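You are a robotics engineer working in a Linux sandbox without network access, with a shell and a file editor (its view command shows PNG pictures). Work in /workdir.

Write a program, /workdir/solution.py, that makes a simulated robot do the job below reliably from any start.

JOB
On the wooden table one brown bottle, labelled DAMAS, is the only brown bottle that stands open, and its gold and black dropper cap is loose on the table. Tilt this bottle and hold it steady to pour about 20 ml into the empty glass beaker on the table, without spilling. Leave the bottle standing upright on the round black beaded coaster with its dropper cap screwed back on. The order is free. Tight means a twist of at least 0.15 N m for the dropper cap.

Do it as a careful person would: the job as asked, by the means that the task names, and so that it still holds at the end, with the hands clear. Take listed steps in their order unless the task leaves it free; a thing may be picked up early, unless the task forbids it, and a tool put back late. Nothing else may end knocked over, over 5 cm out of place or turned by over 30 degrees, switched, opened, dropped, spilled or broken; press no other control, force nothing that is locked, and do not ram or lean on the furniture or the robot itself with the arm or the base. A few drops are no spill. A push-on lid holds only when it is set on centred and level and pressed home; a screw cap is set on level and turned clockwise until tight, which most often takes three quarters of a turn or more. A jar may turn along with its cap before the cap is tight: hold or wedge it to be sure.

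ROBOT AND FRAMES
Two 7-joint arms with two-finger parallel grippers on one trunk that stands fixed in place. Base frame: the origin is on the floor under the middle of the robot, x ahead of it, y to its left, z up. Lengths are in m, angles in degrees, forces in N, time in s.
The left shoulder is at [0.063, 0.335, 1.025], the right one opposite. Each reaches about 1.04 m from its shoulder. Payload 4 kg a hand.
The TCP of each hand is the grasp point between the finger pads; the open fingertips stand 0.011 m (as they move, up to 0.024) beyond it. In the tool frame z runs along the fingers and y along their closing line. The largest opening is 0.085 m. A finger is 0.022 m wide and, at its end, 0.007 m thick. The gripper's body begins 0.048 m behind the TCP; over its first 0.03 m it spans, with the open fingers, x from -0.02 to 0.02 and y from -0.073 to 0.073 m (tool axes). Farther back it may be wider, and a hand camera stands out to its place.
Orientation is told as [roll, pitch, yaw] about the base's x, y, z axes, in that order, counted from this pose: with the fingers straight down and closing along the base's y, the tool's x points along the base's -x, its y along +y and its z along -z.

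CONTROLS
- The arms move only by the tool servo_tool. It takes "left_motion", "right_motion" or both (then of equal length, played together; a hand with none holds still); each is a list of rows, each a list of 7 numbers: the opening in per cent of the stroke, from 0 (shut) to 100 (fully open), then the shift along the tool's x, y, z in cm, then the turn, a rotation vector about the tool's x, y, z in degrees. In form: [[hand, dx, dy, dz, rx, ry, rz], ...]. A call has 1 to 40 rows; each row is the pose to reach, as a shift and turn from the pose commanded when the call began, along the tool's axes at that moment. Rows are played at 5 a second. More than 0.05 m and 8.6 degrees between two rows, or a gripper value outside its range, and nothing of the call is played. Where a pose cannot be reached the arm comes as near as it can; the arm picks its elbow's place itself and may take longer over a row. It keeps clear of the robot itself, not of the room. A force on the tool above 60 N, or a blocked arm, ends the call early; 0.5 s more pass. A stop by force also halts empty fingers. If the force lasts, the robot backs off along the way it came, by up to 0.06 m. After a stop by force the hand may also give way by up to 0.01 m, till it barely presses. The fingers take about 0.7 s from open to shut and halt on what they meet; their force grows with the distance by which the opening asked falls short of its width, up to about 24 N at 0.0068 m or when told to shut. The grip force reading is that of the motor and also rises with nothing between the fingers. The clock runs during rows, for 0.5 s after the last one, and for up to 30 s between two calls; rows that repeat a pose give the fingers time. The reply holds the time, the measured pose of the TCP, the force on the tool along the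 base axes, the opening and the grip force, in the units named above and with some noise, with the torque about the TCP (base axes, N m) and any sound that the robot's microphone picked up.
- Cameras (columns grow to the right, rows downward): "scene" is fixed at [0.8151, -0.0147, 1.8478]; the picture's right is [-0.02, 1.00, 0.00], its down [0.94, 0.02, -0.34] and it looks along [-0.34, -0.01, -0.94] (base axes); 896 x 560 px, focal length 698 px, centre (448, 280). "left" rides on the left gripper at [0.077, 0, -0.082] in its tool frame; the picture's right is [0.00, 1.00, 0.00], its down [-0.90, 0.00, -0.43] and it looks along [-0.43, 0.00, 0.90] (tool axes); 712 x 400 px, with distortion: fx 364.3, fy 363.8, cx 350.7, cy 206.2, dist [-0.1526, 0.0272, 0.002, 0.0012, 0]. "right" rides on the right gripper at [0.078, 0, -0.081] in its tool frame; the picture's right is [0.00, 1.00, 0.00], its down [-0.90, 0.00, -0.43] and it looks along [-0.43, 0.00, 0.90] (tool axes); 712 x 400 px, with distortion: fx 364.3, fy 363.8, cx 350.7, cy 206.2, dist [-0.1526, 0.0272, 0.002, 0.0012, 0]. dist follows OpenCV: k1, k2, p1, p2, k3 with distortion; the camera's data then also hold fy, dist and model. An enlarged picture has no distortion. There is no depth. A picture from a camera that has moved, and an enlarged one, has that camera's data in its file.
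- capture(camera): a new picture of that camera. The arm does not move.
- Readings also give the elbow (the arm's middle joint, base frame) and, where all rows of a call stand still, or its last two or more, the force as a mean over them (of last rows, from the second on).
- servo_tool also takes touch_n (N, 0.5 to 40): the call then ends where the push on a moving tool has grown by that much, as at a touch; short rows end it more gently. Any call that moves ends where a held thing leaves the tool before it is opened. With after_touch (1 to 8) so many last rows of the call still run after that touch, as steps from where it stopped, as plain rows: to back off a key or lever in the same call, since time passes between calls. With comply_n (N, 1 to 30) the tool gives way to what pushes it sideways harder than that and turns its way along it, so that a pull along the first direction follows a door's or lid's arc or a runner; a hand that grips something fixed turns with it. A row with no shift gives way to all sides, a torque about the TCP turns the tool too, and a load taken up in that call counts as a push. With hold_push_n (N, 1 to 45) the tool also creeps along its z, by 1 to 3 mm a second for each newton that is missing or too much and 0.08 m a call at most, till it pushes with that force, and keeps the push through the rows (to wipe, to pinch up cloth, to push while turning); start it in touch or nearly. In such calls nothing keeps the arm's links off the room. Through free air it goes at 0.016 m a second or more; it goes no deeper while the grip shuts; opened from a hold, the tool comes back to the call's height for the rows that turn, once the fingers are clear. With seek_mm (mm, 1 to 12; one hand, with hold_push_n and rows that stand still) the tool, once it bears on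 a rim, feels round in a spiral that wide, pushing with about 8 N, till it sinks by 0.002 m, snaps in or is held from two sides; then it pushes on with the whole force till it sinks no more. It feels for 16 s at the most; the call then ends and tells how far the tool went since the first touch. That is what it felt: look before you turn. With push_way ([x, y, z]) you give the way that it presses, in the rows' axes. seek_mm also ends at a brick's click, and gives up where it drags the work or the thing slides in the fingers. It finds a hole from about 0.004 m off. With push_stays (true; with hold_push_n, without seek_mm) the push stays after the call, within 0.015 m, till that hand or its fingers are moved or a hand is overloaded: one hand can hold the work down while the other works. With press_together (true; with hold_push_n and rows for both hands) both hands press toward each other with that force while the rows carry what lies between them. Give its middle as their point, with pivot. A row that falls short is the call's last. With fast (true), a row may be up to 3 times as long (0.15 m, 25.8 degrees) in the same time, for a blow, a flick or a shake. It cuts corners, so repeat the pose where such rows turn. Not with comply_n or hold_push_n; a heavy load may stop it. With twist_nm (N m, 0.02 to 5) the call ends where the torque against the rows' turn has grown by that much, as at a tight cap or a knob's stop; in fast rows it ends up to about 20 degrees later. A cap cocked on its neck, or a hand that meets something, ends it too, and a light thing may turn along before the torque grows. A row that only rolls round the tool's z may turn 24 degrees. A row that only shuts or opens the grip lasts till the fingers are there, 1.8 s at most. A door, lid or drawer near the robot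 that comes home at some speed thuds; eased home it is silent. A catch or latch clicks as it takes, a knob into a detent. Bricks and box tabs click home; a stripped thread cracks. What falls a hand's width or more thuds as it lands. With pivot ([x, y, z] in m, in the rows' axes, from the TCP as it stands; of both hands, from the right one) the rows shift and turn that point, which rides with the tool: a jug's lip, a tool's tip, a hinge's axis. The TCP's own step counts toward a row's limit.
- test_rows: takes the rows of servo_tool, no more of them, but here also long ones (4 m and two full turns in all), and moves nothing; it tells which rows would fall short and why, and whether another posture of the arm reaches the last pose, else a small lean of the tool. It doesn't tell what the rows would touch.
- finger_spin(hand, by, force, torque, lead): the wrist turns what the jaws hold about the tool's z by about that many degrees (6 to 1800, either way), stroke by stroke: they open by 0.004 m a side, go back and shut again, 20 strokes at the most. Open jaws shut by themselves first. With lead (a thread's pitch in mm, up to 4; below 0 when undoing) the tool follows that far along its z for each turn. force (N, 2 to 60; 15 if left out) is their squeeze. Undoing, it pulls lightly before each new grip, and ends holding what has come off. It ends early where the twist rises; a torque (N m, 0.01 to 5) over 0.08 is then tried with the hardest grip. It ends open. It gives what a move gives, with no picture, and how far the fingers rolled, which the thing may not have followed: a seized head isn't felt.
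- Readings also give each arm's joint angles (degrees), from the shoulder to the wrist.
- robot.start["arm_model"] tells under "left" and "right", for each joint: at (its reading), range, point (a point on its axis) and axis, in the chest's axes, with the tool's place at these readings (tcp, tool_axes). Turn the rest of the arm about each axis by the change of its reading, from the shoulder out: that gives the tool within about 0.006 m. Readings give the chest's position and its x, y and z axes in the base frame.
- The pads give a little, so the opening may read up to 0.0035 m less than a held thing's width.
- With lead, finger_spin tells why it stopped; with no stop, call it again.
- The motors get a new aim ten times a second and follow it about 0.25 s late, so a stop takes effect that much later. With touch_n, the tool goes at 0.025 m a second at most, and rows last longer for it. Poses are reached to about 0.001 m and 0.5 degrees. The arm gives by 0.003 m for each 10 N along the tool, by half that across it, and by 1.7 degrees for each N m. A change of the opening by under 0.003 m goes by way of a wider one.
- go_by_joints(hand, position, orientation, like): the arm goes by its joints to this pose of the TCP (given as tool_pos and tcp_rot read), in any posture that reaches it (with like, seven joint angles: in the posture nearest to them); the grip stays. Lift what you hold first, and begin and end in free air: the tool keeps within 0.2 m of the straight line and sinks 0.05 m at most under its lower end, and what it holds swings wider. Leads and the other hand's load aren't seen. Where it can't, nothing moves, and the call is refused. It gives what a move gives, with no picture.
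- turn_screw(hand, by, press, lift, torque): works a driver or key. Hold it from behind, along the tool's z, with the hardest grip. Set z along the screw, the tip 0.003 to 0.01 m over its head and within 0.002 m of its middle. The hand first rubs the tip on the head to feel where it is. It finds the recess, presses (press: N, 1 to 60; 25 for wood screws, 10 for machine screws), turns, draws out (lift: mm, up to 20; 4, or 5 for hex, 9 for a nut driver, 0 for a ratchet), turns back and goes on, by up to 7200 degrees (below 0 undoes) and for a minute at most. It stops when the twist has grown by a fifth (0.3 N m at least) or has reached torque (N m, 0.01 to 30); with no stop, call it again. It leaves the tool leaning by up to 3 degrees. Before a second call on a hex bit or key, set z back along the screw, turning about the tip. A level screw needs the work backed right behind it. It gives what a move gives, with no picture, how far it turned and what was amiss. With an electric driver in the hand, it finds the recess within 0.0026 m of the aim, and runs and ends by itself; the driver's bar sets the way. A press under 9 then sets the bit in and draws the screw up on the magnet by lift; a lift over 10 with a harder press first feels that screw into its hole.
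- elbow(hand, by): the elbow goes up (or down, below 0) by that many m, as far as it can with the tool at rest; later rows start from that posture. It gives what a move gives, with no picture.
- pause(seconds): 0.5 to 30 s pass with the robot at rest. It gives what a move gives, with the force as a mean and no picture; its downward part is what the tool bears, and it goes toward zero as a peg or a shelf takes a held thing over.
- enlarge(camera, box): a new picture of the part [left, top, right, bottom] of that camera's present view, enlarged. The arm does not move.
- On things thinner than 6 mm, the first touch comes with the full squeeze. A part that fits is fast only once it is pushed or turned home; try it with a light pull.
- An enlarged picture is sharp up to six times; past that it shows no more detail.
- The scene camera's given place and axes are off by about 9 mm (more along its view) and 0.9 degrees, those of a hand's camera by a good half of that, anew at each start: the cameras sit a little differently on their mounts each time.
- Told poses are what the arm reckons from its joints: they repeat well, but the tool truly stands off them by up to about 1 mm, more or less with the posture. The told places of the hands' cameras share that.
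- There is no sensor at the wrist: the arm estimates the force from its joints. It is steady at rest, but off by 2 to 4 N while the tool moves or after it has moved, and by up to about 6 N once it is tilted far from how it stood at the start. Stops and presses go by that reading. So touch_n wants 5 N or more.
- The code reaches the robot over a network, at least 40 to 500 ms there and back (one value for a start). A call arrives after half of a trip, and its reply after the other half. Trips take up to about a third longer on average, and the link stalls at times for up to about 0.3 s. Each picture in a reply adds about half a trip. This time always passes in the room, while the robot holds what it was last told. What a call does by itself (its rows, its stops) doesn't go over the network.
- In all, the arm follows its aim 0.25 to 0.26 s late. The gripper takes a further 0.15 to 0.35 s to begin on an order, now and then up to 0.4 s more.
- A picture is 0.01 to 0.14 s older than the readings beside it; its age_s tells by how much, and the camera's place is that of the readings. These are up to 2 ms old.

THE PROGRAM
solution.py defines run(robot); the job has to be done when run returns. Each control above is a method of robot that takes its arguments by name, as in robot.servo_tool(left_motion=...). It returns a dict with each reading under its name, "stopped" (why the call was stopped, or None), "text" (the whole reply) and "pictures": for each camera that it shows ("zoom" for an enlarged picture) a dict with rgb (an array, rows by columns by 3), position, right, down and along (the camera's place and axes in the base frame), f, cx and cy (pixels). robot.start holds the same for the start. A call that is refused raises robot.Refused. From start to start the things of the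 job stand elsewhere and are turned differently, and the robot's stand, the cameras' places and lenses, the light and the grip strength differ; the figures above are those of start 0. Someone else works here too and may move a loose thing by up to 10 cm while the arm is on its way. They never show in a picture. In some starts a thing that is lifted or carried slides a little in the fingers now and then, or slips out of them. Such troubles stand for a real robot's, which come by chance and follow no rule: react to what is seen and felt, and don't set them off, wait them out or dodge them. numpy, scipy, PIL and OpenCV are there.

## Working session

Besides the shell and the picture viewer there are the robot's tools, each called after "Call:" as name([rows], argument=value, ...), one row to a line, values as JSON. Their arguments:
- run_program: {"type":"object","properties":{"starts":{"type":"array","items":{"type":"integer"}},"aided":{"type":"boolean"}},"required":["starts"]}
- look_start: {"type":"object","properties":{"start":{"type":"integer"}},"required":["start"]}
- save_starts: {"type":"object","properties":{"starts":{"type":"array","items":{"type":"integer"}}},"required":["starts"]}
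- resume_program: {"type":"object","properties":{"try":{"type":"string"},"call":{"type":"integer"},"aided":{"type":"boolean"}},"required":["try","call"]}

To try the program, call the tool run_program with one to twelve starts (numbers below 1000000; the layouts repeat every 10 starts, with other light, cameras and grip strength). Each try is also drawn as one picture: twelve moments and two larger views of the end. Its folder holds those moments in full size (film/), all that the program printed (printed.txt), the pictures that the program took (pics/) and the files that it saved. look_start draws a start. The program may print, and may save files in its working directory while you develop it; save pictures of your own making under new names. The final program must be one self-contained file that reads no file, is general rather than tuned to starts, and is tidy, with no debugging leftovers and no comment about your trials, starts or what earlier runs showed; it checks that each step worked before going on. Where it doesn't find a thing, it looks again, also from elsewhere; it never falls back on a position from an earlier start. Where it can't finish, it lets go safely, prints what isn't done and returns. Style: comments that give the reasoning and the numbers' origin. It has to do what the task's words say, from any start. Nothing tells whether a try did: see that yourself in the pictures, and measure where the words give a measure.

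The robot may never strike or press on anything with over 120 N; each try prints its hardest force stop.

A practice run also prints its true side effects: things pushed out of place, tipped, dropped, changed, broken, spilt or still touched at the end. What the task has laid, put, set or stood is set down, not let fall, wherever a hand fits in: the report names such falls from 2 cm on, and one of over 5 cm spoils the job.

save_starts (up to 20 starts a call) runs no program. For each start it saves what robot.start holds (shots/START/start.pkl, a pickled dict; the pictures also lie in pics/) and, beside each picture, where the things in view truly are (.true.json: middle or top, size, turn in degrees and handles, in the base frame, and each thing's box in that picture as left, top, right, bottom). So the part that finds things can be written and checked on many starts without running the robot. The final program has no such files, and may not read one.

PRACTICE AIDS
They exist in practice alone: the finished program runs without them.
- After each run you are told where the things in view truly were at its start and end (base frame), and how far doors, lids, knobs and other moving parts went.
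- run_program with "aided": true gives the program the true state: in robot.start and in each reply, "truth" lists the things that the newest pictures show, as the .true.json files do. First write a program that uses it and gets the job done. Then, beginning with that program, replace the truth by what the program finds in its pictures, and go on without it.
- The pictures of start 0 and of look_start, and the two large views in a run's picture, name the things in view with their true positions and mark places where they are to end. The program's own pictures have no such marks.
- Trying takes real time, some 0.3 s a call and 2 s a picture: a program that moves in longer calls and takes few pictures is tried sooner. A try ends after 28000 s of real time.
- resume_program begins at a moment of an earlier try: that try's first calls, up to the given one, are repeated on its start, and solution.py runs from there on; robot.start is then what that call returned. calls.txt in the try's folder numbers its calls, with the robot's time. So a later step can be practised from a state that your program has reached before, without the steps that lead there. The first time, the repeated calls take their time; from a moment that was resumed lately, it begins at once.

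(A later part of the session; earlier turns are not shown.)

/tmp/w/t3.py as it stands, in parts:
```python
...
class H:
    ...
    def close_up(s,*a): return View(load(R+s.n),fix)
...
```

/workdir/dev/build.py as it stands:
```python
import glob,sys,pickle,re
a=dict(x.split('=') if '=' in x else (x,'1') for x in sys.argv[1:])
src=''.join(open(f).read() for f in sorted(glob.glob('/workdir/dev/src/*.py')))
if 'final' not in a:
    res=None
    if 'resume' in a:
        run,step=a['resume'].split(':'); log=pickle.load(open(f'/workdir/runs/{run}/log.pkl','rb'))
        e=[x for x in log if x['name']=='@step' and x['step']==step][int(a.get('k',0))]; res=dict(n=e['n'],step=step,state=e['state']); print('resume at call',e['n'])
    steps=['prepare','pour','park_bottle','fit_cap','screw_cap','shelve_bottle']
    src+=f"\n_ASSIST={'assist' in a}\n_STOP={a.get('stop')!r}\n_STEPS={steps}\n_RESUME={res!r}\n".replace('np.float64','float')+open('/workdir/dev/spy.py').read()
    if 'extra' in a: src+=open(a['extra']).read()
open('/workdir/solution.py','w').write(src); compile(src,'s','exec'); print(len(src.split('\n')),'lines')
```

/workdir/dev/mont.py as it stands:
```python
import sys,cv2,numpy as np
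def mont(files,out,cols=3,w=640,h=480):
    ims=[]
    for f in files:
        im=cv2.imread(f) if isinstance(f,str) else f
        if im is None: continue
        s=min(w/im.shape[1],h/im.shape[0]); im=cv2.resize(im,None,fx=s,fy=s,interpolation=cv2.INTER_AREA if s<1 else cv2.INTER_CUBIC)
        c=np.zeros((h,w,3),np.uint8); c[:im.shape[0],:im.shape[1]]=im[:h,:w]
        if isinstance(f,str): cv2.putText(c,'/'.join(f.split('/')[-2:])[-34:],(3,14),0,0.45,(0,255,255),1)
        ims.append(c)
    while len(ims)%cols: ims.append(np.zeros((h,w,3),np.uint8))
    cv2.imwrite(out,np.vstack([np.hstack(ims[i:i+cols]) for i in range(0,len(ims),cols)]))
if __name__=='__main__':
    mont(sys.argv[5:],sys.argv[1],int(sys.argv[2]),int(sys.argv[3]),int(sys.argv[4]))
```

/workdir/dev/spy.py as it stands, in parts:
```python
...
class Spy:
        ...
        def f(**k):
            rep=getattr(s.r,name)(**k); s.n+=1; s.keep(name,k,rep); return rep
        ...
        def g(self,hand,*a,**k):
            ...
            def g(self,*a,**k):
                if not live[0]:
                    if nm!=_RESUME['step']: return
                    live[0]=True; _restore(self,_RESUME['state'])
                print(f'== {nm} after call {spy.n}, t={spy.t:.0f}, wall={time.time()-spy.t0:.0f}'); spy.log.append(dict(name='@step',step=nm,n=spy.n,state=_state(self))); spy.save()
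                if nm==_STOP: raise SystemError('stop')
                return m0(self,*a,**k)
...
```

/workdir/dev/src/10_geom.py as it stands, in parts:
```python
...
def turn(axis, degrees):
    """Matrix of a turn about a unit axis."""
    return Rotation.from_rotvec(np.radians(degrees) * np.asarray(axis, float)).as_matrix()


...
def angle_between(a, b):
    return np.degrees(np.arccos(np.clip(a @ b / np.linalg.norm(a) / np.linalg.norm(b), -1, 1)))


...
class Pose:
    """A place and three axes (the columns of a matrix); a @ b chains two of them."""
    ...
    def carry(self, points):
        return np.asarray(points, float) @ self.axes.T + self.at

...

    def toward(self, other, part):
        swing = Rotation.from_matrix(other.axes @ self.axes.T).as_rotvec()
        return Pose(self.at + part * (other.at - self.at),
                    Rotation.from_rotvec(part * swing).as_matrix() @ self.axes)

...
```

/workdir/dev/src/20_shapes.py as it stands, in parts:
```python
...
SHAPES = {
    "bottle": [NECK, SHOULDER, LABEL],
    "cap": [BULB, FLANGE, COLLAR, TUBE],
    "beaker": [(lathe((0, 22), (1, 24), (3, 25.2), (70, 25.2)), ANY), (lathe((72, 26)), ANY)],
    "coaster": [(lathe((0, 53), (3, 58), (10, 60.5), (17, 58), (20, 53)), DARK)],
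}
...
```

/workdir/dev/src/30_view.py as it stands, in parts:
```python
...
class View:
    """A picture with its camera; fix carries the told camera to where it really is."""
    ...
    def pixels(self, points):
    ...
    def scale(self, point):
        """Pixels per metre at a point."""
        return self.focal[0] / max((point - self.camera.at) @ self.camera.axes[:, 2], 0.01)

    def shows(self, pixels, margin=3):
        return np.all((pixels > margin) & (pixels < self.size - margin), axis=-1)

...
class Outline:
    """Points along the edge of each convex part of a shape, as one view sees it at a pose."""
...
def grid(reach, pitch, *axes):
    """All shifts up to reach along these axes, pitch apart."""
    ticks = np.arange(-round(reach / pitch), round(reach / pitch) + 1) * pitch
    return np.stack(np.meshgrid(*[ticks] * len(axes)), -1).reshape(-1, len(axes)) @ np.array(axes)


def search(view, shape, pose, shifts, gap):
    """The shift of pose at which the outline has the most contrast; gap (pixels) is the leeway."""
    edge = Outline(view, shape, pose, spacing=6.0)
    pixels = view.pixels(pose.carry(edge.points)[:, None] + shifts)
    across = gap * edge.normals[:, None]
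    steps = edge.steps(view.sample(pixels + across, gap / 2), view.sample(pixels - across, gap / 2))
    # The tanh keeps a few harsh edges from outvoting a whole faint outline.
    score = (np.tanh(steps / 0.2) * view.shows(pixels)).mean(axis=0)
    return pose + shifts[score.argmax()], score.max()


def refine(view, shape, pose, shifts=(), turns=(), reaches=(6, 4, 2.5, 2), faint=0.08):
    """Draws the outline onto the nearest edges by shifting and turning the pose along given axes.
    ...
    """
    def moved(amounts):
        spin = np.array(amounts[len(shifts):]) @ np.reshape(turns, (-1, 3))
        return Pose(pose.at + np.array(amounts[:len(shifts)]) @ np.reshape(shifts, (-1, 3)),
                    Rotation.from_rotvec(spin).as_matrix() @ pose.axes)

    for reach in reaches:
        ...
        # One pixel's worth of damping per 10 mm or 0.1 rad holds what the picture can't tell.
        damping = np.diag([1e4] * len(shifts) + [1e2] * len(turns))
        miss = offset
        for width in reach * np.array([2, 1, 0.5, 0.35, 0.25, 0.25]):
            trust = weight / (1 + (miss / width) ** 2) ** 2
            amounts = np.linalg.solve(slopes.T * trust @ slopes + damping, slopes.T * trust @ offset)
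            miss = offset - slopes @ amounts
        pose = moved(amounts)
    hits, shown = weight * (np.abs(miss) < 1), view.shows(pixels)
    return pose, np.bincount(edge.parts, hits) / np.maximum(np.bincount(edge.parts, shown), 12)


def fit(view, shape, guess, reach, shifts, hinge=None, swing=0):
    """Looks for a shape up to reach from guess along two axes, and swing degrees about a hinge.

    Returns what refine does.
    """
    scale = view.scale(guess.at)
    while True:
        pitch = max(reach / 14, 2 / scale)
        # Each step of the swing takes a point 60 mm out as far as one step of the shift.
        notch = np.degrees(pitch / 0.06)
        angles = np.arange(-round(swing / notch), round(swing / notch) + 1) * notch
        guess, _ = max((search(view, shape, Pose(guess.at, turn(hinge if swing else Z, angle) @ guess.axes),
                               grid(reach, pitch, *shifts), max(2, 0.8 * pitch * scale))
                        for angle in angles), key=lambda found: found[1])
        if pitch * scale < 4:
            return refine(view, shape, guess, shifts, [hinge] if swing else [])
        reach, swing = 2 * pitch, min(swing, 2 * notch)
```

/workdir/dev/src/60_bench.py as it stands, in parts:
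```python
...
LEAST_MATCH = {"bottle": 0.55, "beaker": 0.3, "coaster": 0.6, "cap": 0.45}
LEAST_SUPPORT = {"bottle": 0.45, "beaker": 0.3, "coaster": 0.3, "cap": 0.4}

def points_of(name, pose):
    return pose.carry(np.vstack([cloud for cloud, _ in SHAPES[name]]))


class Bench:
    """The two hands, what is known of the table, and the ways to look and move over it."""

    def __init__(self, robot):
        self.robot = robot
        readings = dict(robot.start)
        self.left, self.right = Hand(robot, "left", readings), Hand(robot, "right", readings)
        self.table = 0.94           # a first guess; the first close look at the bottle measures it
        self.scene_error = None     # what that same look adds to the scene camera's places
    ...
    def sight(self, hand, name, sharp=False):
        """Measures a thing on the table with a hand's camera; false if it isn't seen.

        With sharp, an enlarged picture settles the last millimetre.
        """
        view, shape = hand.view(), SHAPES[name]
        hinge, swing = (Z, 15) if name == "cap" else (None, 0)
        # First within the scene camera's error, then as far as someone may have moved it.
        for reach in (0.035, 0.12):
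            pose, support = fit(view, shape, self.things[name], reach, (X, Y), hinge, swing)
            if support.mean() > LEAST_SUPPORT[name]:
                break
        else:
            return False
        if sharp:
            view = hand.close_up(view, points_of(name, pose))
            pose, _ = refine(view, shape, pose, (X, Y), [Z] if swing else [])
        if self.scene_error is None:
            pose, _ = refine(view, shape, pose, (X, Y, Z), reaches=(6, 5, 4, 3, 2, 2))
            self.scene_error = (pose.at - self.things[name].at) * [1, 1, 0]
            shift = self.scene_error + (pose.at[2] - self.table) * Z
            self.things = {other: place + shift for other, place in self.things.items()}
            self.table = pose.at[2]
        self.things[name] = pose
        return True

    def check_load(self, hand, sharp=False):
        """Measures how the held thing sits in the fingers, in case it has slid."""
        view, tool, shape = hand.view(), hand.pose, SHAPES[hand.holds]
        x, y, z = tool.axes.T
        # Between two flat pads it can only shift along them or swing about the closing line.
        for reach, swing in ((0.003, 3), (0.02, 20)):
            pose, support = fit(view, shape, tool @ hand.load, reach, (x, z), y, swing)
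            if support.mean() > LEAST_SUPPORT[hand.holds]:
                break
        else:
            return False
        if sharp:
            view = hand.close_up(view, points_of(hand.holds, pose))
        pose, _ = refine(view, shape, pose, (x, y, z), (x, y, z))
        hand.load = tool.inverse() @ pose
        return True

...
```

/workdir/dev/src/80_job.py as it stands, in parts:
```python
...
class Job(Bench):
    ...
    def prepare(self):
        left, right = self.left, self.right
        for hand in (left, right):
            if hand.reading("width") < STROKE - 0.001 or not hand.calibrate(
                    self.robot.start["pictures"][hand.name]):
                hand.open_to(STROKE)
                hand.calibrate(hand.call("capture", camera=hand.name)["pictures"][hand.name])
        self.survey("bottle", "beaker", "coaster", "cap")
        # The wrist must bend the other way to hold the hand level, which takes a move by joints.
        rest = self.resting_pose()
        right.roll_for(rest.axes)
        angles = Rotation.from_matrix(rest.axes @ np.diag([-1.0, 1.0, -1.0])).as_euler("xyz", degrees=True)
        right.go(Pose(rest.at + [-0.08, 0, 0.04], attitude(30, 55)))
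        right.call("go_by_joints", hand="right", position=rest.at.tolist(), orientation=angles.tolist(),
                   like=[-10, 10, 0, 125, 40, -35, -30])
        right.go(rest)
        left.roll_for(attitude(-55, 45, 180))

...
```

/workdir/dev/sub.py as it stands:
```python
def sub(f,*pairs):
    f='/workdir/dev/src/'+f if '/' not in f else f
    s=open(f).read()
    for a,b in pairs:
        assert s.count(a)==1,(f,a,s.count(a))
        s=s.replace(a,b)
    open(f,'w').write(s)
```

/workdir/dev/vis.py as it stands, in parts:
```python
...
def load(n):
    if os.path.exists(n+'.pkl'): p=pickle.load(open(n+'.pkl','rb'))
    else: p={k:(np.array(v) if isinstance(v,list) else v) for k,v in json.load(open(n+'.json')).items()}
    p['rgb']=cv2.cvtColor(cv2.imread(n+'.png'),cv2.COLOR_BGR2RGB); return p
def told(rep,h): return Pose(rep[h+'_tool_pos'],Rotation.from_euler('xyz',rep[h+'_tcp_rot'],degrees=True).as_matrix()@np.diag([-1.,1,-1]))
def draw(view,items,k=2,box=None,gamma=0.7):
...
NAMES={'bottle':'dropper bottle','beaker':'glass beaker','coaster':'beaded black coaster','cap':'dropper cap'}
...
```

```bash
cd /workdir; cat >> dev/vis.py <<'E'

def P_(p): return None if p is None else Pose(p[0],np.array(p[1]))
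class Run:
    def __init__(s,name):
        s.dir=f'/workdir/runs/{name}/'; s.log=pickle.load(open(s.dir+'log.pkl','rb')); s.calls={e['n']:e for e in s.log if e['name'][0]!='@'}
        s.events=[e for e in s.log if e['name'][0]=='@']; st=[e.get('state') or e.get('after') for e in s.events if e.get('state') or e.get('after')][-1]
        s.mount={h:P_(st['hands'][h]['mount']) for h in('left','right')}; s.mount['scene']=Pose(); s.table=st['table']; s.first=min(s.calls)
    def pic(s,n):
        e=s.calls[n]; (c,p),=e['rep']['pictures'].items(); f=s.dir+f'pics/{n:03d}_{c}.png'
        return {**p,'rgb':cv2.cvtColor(cv2.imread(f),cv2.COLOR_BGR2RGB)}
    def view(s,n): return View(s.pic(n),s.mount[s.calls[n]['args']['camera']])
    def tool(s,n,h):
        while h+'_tool_pos' not in s.calls[n]['rep']: n-=1
        return told(s.calls[n]['rep'],h)
    def truth(s,n,name):
        while n>=s.first:
            for t in s.calls[n]['rep'].get('truth') or []:
                if t['name']==NAMES[name]: return t
            n-=1
def sheet(ims,cols,f='/tmp/w/a.png',w=None,labels=None):
    w=w or 1900//cols; h=max(int(i.shape[0]*w/i.shape[1]) for i in ims); h=min(h,int(w*1.3)); out=[]
    for k,i in enumerate(ims):
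        q=min(w/i.shape[1],h/i.shape[0]); r=cv2.resize(i,None,fx=q,fy=q,interpolation=cv2.INTER_AREA)[:h,:w]; c=np.zeros((h,w,3),np.uint8); c[:r.shape[0],:r.shape[1]]=r
        if labels: cv2.putText(c,str(labels[k]),(4,16),0,0.55,(0,255,255),2)
        out.append(c)
    while len(out)%cols: out.append(0*out[0])
    cv2.imwrite(f,np.vstack([np.hstack(out[i:i+cols]) for i in range(0,len(out),cols)]))
E
ls runs/011_start1/pics | head -30; cat > /tmp/w/t4.py <<'E'
exec(open('/workdir/dev/vis.py').read())
ims=[]
for r,ns in (('011_start1',(12,15,25)),('011_start5',(11,14,24))):
    R=Run(r)
    for e in R.events:
        if e['name']!='@step' and e['n'] in ns:
            ims.append(draw(R.view(e['n']),[(SHAPES['bottle'],P_(e['after']['things']['bottle']),(0,0,255))]))
sheet([ims[i] for i in (0,3,1,4,2,5)],2)
R=Run('011_start1')
for n,e in R.calls.items():
    r=e['rep']; print(n,e['name'],r.get('time_s'),round(e['wall']),r.get('right_tool_pos'),r.get('right_joint angles'),r.get('left_joint angles'),r.get('right_width'))
    if n>15: break
E
python3 /tmp/w/t4.py
```

```text
000_left.json
000_left.png
000_right.json
000_right.png
000_scene.json
000_scene.png
001_scene.json
001_scene.png
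013_right.json
013_right.png
016_right.json
016_right.png
019_right.json
019_right.png
025_right.json
025_right.png
028_right.json
028_right.png
031_right.json
031_right.png
038_right.json
038_right.png
040_right.json
040_right.png
044_right.json
044_right.png
050_right.json
050_right.png
053_right.json
053_right.png[ WARN:0@0.232] global loadsave.cpp:275 findDecoder imread_('/workdir/runs/011_start1/pics/012_right.png'): can't open/read file: check file path/integrity
Traceback (most recent call last):
  File "/tmp/w/t4.py", line 7, in <module>
    ims.append(draw(R.view(e['n']),[(SHAPES['bottle'],P_(e['after']['things']['bottle']),(0,0,255))]))
                    ~~~~~~^^^^^^^^
  File "<string>", line 50, in view
  File "<string>", line 49, in pic
cv2.error: OpenCV(4.12.0) /io/opencv/modules/imgproc/src/color.cpp:199: error: (-215:Assertion failed) !_src.empty() in function 'cvtColor'
```

View /tmp/w/a.png

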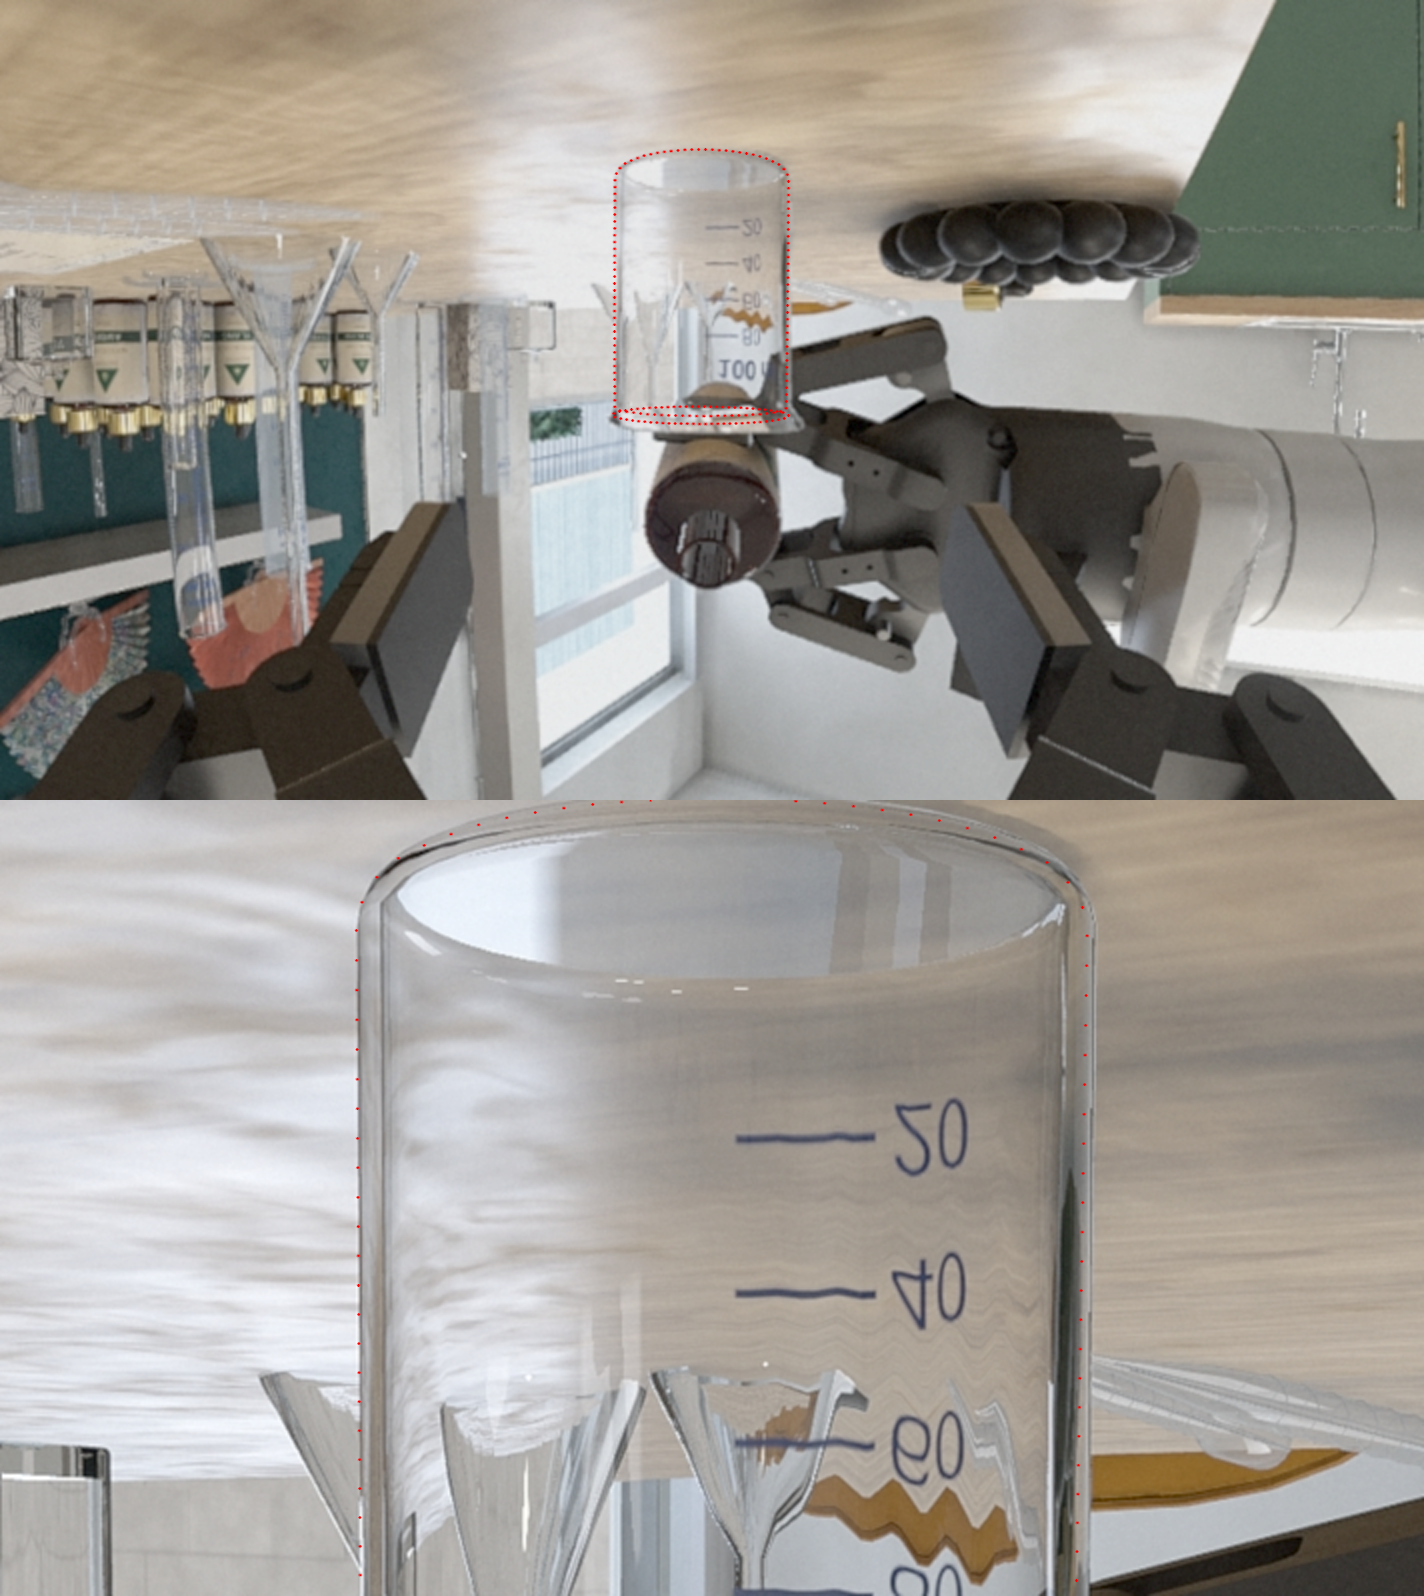

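```bash
cd /workdir; python3 - <<'E'
import sys; sys.path.insert(0,'dev')
from sub import sub
sub('/workdir/dev/vis.py',("f=s.dir+f'pics/{n:03d}_{c}.png'","ns=[k for k,x in s.calls.items() if x['name'] in('capture','enlarge')]; fs=sorted(glob.glob(s.dir+'pics/*.png'),key=lambda f:int(os.path.basename(f).split('_')[0])); f=fs[len(fs)-len(ns)+ns.index(n)]; assert f.endswith(c+'.png'),(f,c)"))
E
python3 /tmp/w/t4.py
```

```text
0 start 0.0 0 [0.3636, -0.0959, 1.2235] [34.2, 11.7, -4.5, 60.5, 0.9, 107.9, 141.6] [30.8, 2.9, 0.5, 70.7, 0.0, 106.3, 149.7] 0.0853
1 capture None 3 None None None None
2 servo_tool 4.7 12 [0.364, -0.0958, 1.2237] [63.9, 12.4, 37.7, 61.6, -8.2, 108.4, 0.5] [30.8, 2.9, 0.5, 70.7, 0.0, 106.3, 149.7] 0.0853
3 servo_tool 7.1 16 [0.5001, -0.16, 1.2004] [58.8, -4.3, 39.9, 91.6, -4.9, 57.5, 13.3] [30.8, 2.9, 0.5, 70.7, 0.0, 106.3, 149.7] 0.0853
4 go_by_joints 12.5 26 [0.5798, -0.1595, 1.1595] [2.3, 3.3, -2.2, 127.5, 47.9, -33.9, -35.4] [30.8, 2.9, 0.5, 70.7, 0.0, 106.3, 149.7] 0.0853
5 servo_tool 13.9 30 [0.5799, -0.1604, 1.16] [2.1, 3.2, -2.1, 127.5, 48.3, -34.0, -35.7] [30.8, 2.9, 0.5, 70.7, 0.0, 106.3, 149.7] 0.0853
6 servo_tool 17.4 36 [0.5799, -0.1604, 1.1599] [2.1, 3.2, -2.1, 127.5, 48.3, -34.0, -35.7] [33.5, 2.7, 3.6, 70.9, -0.3, 106.2, -2.6] 0.0853
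7 servo_tool 20.7 43 [0.5799, -0.1605, 1.1599] [2.1, 3.2, -2.1, 127.5, 48.3, -34.0, -35.7] [105.5, 12.6, 97.6, 72.6, -12.9, 108.4, -137.0] 0.0853
8 servo_tool 21.5 45 [0.5799, -0.1604, 1.1599] [2.1, 3.2, -2.1, 127.5, 48.3, -34.0, -35.7] [105.5, 12.5, 97.6, 72.6, -12.8, 108.4, -136.9] 0.0853
9 servo_tool 24.7 53 [0.5499, 0.1061, 1.0609] [68.0, 29.1, 14.5, 114.5, -50.2, -42.2, 23.4] [105.5, 12.5, 97.6, 72.6, -12.8, 108.4, -136.9] 0.0853
10 capture None 56 None None None None
11 servo_tool 26.8 60 [0.6082, 0.15, 1.0237] [64.3, 39.9, 14.6, 102.6, -48.8, -39.9, 21.8] [105.5, 12.5, 97.6, 72.6, -12.8, 108.4, -136.9] 0.0853
12 capture None 64 None None None None
13 servo_tool 29.4 70 [0.6667, 0.1718, 1.0067] [59.7, 46.2, 14.9, 91.8, -47.2, -34.2, 22.1] [105.5, 12.5, 97.6, 72.6, -12.8, 108.4, -136.9] 0.0853
14 servo_tool 31.5 75 [0.6668, 0.1719, 1.0068] [59.7, 46.2, 14.9, 91.8, -47.2, -34.3, 22.1] [105.5, 12.5, 97.6, 72.6, -12.8, 108.4, -136.9] 0.0453
15 capture None 78 None None None None
16 servo_tool 34.4 86 [0.6667, 0.1719, 1.0069] [59.7, 46.2, 14.9, 91.8, -47.3, -34.3, 22.1] [105.5, 12.5, 97.6, 72.6, -12.8, 108.4, -136.9] 0.0849
```

View /tmp/w/a.png

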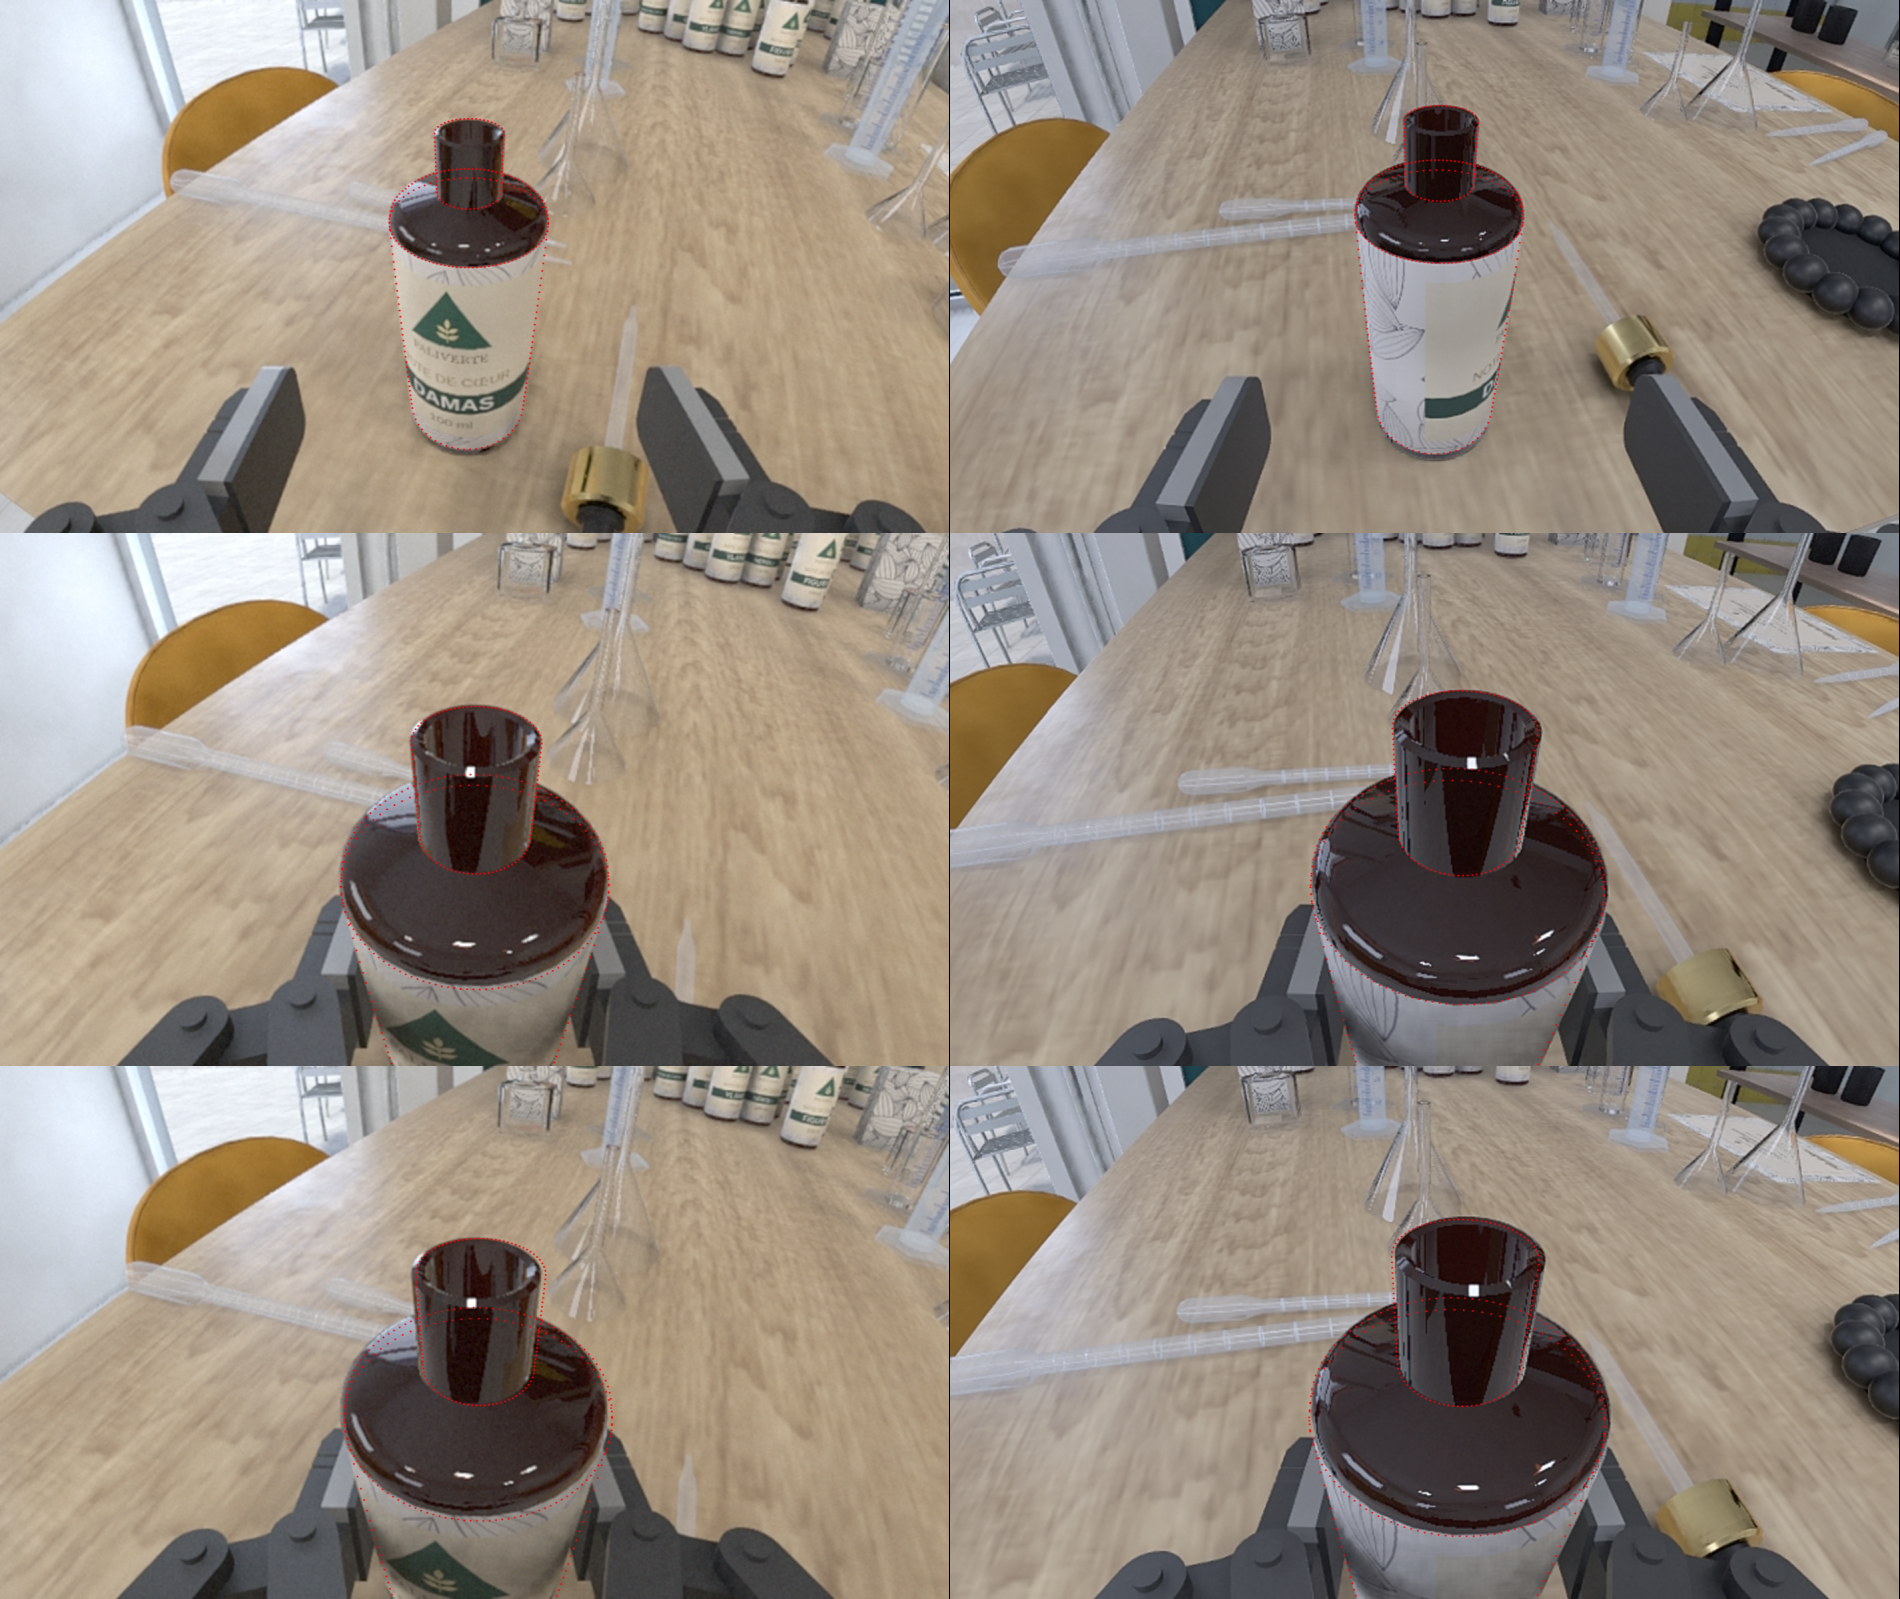

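```bash
cd /workdir; python3 - <<'E'
import sys; sys.path.insert(0,'dev')
from sub import sub
sub('30_view.py',('''    hits, shown = weight * (np.abs(miss) < 1), view.shows(pixels)
''','''    # The shapes are true to about 0.4 mm, which in a close view is more than a pixel.
    hits = weight * (np.abs(miss) < max(1, 0.0004 * view.scale(pose.at)))
    shown = view.shows(pixels)
'''),
('''def fit(view, shape, guess, reach, shifts, hinge=None, swing=0):''','''def fit(view, shape, guess, reach, shifts, hinge=None, swing=0):'''),
('''            return refine(view, shape, guess, shifts, [hinge] if swing else [])''','''            return refine(view, shape, guess, (X, Y, Z) if loose else shifts, [hinge] if swing else [])'''),
('hinge=None, swing=0):','hinge=None, swing=0, loose=False):'))
sub('60_bench.py',('reach, (x, z), y, swing)','reach, (x, z), y, swing, loose=True)'),
('''            view = hand.close_up(view, points_of(hand.holds, pose))
        pose, _ = refine(view, shape, pose, (x, y, z), (x, y, z))
''','''            view = hand.close_up(view, points_of(hand.holds, pose))
            pose, _ = refine(view, shape, pose, (x, y, z), (x, y, z))
'''))
E
cat > /tmp/w/t4.py <<'E'
exec(open('/workdir/dev/vis.py').read())
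ims=[]
for r in ('011_start1','011_start5'):
    R=Run(r)
    for e in R.events:
        if e['name']=='@check_load':
            v=R.view(e['n']); T=R.tool(e['n'],'right'); g=P_(e['after']['things']['bottle']); x,y,z=T.axes.T
            for off,ang,reach,sw in ((0,0,0.003,3),(0.012,0,0.02,20),(-0.01,12,0.02,20)):
                g2=g+off*Z; g2=Pose(T.at,turn(y,ang))@(g2+-T.at)
                t=time.process_time(); p,s=fit(v,SHAPES['bottle'],g2,reach,(x,z),y,sw,True)
                print(r,e['n'],off,ang,(p.carry(0.127*Z)-g.carry(0.127*Z))*1000,(p.at-g.at)*1000,round(angle_between(p.axes[:,2],Z),1),s.round(2),round(time.process_time()-t,2))
E
python3 /tmp/w/t4.py
```

```text
011_start1 15 0 0 [0.3116 0.3224 0.0531] [0.8543 0.5208 0.0544] 0.3 [0.53 0.62 0.28] 0.09
011_start1 15 0.012 0 [-0.343   0.0512  0.0507] [5.2043 2.079  0.1881] 2.7 [0.57 0.63 0.26] 1.66
011_start1 15 -0.01 12 [-5.2207 -1.8565  1.2276] [26.5874  9.7616  5.8255] 15.5 [0.33 0.37 0.25] 1.34
011_start1 25 0 0 [ 0.5739  0.9649 -0.3226] [ 0.3763  0.893  -0.3225] 0.1 [0.54 0.66 0.35] 0.08
011_start1 25 0.012 0 [ 0.1203  0.7947 -0.2884] [ 3.1057  1.8814 -0.2487] 1.4 [0.58 0.68 0.13] 1.46
011_start1 25 -0.01 12 [-6.9063 -1.8918  1.3645] [32.3482 12.3957  8.4314] 19.2 [0.32 0.31 0.23] 1.37
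011_start1 35 0 0 [-0.5582  0.004   0.0739] [4.678  1.9114 0.1963] 2.5 [0.55 0.64 0.23] 0.08
011_start1 35 0.012 0 [-1.7821 -0.5194  0.22  ] [12.4279  4.658   1.1237] 6.8 [0.51 0.44 0.33] 1.47
011_start1 35 -0.01 12 [-6.5464 -2.2989  1.6586] [29.3733 10.7952  7.5499] 17.5 [0.32 0.36 0.22] 1.39
011_start1 45 0 0 [-0.1742  0.8811 -0.0047] [-0.8644  0.6315 -0.0026] 0.3 [0.45 0.62 0.4 ] 0.08
011_start1 45 0.012 0 [-1.0276  0.5139  0.0351] [4.5343 2.5259 0.1729] 2.7 [0.56 0.63 0.22] 1.57
011_start1 45 -0.01 12 [-5.1695 -2.602  -4.4021] [36.1596 12.3391  3.4439] 20.2 [0.17 0.24 0.27] 1.25
011_start5 14 0 0 [-0.8264 -0.0937  0.1868] [ 3.9313 -0.9349  0.2787] 2.2 [0.54 0.7  0.21] 0.06
011_start5 14 0.012 0 [-0.8353 -0.0855  0.1826] [ 4.092  -0.9567  0.2812] 2.3 [0.55 0.69 0.16] 1.21
011_start5 14 -0.01 12 [-0.8288 -0.0866  0.1855] [ 4.0479 -0.9489  0.2821] 2.2 [0.55 0.69 0.17] 1.15
011_start5 24 0 0 [-0.7942 -0.3375  0.4835] [ 3.7079 -1.1162  0.5657] 2.1 [0.55 0.72 0.15] 0.06
011_start5 24 0.012 0 [-0.7956 -0.3385  0.4822] [ 3.7159 -1.1188  0.5648] 2.1 [0.55 0.72 0.16] 1.25
011_start5 24 -0.01 12 [-0.7995 -0.342   0.4766] [ 3.8044 -1.1382  0.5625] 2.1 [0.55 0.72 0.18] 1.1
011_start5 34 0 0 [-0.6827 -0.3567  0.3066] [ 4.2736 -1.2207  0.4063] 2.3 [0.6  0.72 0.19] 0.06
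011_start5 34 0.012 0 [-0.6851 -0.3548  0.3099] [ 4.2756 -1.2195  0.4098] 2.3 [0.59 0.72 0.19] 1.12
011_start5 34 -0.01 12 [-0.6783 -0.3569  0.3071] [ 4.2574 -1.2173  0.406 ] 2.3 [0.59 0.71 0.19] 1.09
011_start5 44 0 0 [-0.7388 -1.023   0.5305] [4.4228 1.9951 0.6713] 2.7 [0.58 0.64 0.26] 0.05
011_start5 44 0.012 0 [-0.7563 -1.0443  0.5342] [4.5058 2.0326 0.6806] 2.8 [0.59 0.64 0.27] 1.13
011_start5 44 -0.01 12 [-3.7418 -2.8181 -0.3181] [20.1327 11.147   2.7304] 12.6 [0.24 0.3  0.3 ] 1.07
```

```bash
cd /workdir; python3 - <<'E'
import sys; sys.path.insert(0,'dev')
from sub import sub
sub('10_geom.py',('''    def toward(self''','''    def turned(self, rotation, pivot):
        return Pose(pivot + rotation @ (self.at - pivot), rotation @ self.axes)

    def toward(self'''))
sub('30_view.py',('''        return Pose(pose.at + np.array(amounts[:len(shifts)]) @ np.reshape(shifts, (-1, 3)),
                    Rotation.from_rotvec(spin).as_matrix() @ pose.axes)
''','''        return (pose.turned(Rotation.from_rotvec(spin).as_matrix(), pivot)
                + np.array(amounts[:len(shifts)]) @ np.reshape(shifts, (-1, 3)))
'''),
('''    def moved(amounts):''','''    pivot = middle_in_view(view, shape, pose)

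    def moved(amounts):'''),
('''def search(view''','''def middle_in_view(view, shape, pose):
    """The point to turn a shape about, so that a turn doesn't also shift what is seen of it."""
    points = pose.carry(Outline(view, shape, pose, spacing=12.0).points)
    return np.average(points, axis=0, weights=view.shows(view.pixels(points)) + 1e-6)


def search(view'''))
s=open('dev/src/30_view.py').read()
s=s[:s.index('def fit(')]+'''def fit(view, shape, guess, reach, shifts, hinge=Z, swing=0, loose=False):
    """Looks for a shape up to reach from guess along two axes and swing degrees about a hinge.

    The search goes from coarse to fine and ends with refine; loose frees the third shift there.
    """
    pivot = middle_in_view(view, shape, guess)
    scale, notch = view.scale(pivot), 4
    while True:
        pitch = max(reach / 12, 2 / scale)
        angles = np.arange(-(swing // notch), swing // notch + 1) * notch
        guess, _ = max((search(view, shape, guess.turned(turn(hinge, angle), pivot),
                               grid(reach, pitch, *shifts), max(2, 0.8 * pitch * scale))
                        for angle in angles), key=lambda found: found[1])
        if pitch * scale < 4:
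            return refine(view, shape, guess, (X, Y, Z) if loose else shifts, [hinge] if swing else [])
        pivot = middle_in_view(view, shape, guess)
        reach, swing, notch = 2 * pitch, min(swing, notch), notch / 2


'''
open('dev/src/30_view.py','w').write(s)
sub('60_bench.py',('hinge, swing = (Z, 15) if name == "cap" else (None, 0)','swing = 16 if name == "cap" else 0'),('(X, Y), hinge, swing)','(X, Y), Z, swing)'),
('((0.003, 3), (0.02, 20))','((0.003, 0), (0.02, 0), (0.02, 20))'))
E
cat > /tmp/w/t4.py <<'E'
exec(open('/workdir/dev/vis.py').read())
ims=[]
for r in ('011_start1','011_start5'):
    R=Run(r)
    for e in R.events:
        if e['name']=='@check_load':
            v=R.view(e['n']); T=R.tool(e['n'],'right'); g=P_(e['after']['things']['bottle']); x,y,z=T.axes.T
            for off,ang,reach,sw in ((0,0,0.003,0),(0.012,0,0.003,0),(0.012,0,0.02,0),(0,5,0.02,0),(-0.01,12,0.02,0),(-0.01,12,0.02,20)):
                g2=g+off*Z; g2=Pose(T.at,turn(y,ang))@(g2+-T.at)
                t=time.process_time(); p,s=fit(v,SHAPES['bottle'],g2,reach,(x,z),y,sw,True)
                if e['n']<30: print(r,e['n'],off,ang,reach,sw,(p.carry(0.127*Z)-g.carry(0.127*Z))*1000,(p.at-g.at)*1000,round(angle_between(p.axes[:,2],Z),1),s.round(2),round(time.process_time()-t,2))
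E
python3 /tmp/w/t4.py
```

```text
011_start1 15 0 0 0.003 0 [0.3865 0.3591 0.0456] [0.3865 0.3591 0.0456] 0.0 [0.5  0.62 0.35] 0.03
011_start1 15 0.012 0 0.003 0 [-0.0626  0.1705 15.0823] [-0.0626  0.1705 15.0823] 0.0 [0.18 0.07 0.34] 0.04
011_start1 15 0.012 0 0.02 0 [0.3821 0.3558 0.0499] [0.3821 0.3558 0.0499] 0.0 [0.5  0.62 0.35] 0.07
011_start1 15 0 5 0.02 0 [-0.9295 -0.1867  0.0742] [9.4666 3.6131 0.5575] 5.0 [0.56 0.42 0.18] 0.04
011_start1 15 -0.01 12 0.02 0 [-3.5735 -1.2916  0.7014] [21.2279  7.7692  3.4767] 12.0 [0.37 0.38 0.28] 0.04
011_start1 15 -0.01 12 0.02 20 [-0.3676  0.0393  0.0599] [5.3211 2.1188 0.2044] 2.7 [0.57 0.58 0.26] 0.32
011_start1 25 0 0 0.003 0 [ 0.5498  0.9365 -0.3152] [ 0.5498  0.9365 -0.3152] 0.0 [0.55 0.68 0.37] 0.02
011_start1 25 0.012 0 0.003 0 [ 0.0009  0.7378 10.1806] [ 0.0009  0.7378 10.1806] 0.0 [0.23 0.08 0.31] 0.02
011_start1 25 0.012 0 0.02 0 [ 0.5465  0.9325 -0.3151] [ 0.5465  0.9325 -0.3151] 0.0 [0.56 0.67 0.38] 0.05
011_start1 25 0 5 0.02 0 [-0.7239  0.4518 -0.3267] [9.6773 4.2375 0.1566] 5.0 [0.57 0.42 0.18] 0.04
011_start1 25 -0.01 12 0.02 0 [-3.539  -0.753   0.3611] [21.2734  8.278   3.1364] 12.0 [0.4  0.32 0.23] 0.04
011_start1 25 -0.01 12 0.02 20 [ 0.6253  0.979  -0.3294] [ 0.0987  0.7873 -0.3281] 0.3 [0.54 0.64 0.39] 0.32
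011_start5 14 0 0 0.003 0 [-0.2031 -0.2994  0.1909] [-0.2031 -0.2994  0.1909] 0.0 [0.46 0.61 0.34] 0.02
011_start5 14 0.012 0 0.003 0 [-0.6544 -0.0664 15.1583] [-0.6544 -0.0664 15.1583] 0.0 [0.21 0.11 0.38] 0.02
011_start5 14 0.012 0 0.02 0 [-0.2012 -0.2955  0.1925] [-0.2012 -0.2955  0.1925] 0.0 [0.46 0.62 0.35] 0.05
011_start5 14 0 5 0.02 0 [-1.6715  0.1677  0.268 ] [ 9.228  -1.7603  0.7513] 5.0 [0.51 0.45 0.19] 0.05
011_start5 14 -0.01 12 0.02 0 [-4.447   0.6087  0.6854] [21.5531 -3.9957  3.4606] 12.0 [0.3  0.32 0.21] 0.05
011_start5 14 -0.01 12 0.02 20 [-0.8316 -0.0848  0.1827] [ 4.0699 -0.9515  0.2803] 2.2 [0.55 0.69 0.16] 0.34
011_start5 24 0 0 0.003 0 [-0.1853 -0.5343  0.4854] [-0.1853 -0.5343  0.4854] 0.0 [0.48 0.61 0.34] 0.02
011_start5 24 0.012 0 0.003 0 [-0.5907 -0.3092 15.4112] [-0.5907 -0.3092 15.4112] 0.0 [0.21 0.14 0.38] 0.02
011_start5 24 0.012 0 0.02 0 [-0.1862 -0.5367  0.4856] [-0.1862 -0.5367  0.4856] 0.0 [0.48 0.61 0.34] 0.06
011_start5 24 0 5 0.02 0 [-1.5987 -0.0756  0.5134] [ 9.3081 -1.9624  0.9967] 5.0 [0.53 0.43 0.11] 0.05
011_start5 24 -0.01 12 0.02 0 [-3.2884  0.7016 -0.7884] [22.7296 -3.8015  1.9869] 12.0 [0.31 0.3  0.26] 0.05
011_start5 24 -0.01 12 0.02 20 [-0.7966 -0.3402  0.4851] [ 3.6903 -1.1162  0.5667] 2.1 [0.55 0.72 0.15] 0.35
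```

```bash
cd /workdir; python3 - <<'E'
import sys; sys.path.insert(0,'dev')
from sub import sub
sub('60_bench.py',
('"bottle": 0.45, "beaker": 0.3, "coaster": 0.3, "cap": 0.4}','"bottle": 0.33, "beaker": 0.3, "coaster": 0.3, "cap": 0.3}'),
('''class Bench:''','''def best_fit(name, fits):
    """Of fits from ever wider searches the nearest, unless a wider one is clearly better; or None."""
    best, least = None, LEAST_SUPPORT[name]
    for pose, support in fits:
        if support.mean() > least:
            best, least = pose, support.mean() + 0.05
    return best


class Bench:'''),
('''        for reach in (0.035, 0.12):
            pose, support = fit(view, shape, self.things[name], reach, (X, Y), Z, swing)
            if support.mean() > LEAST_SUPPORT[name]:
                break
        else:
            return False
''','''        pose = best_fit(name, [fit(view, shape, self.things[name], reach, (X, Y), Z, swing)
                               for reach in (0.01, 0.035, 0.12)])
        if pose is None:
            return False
'''),
('''        for reach, swing in ((0.003, 0), (0.02, 0), (0.02, 20)):
            pose, support = fit(view, shape, tool @ hand.load, reach, (x, z), y, swing, loose=True)
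            if support.mean() > LEAST_SUPPORT[hand.holds]:
                break
        else:
            return False
''','''        pose = best_fit(hand.holds, [fit(view, shape, tool @ hand.load, reach, (x, z), y, swing, loose=True)
                                     for reach, swing in ((0.003, 0), (0.02, 0), (0.02, 20))])
        if pose is None:
            return False
'''))
E
python3 dev/build.py assist
```

```text
1113 lines
```

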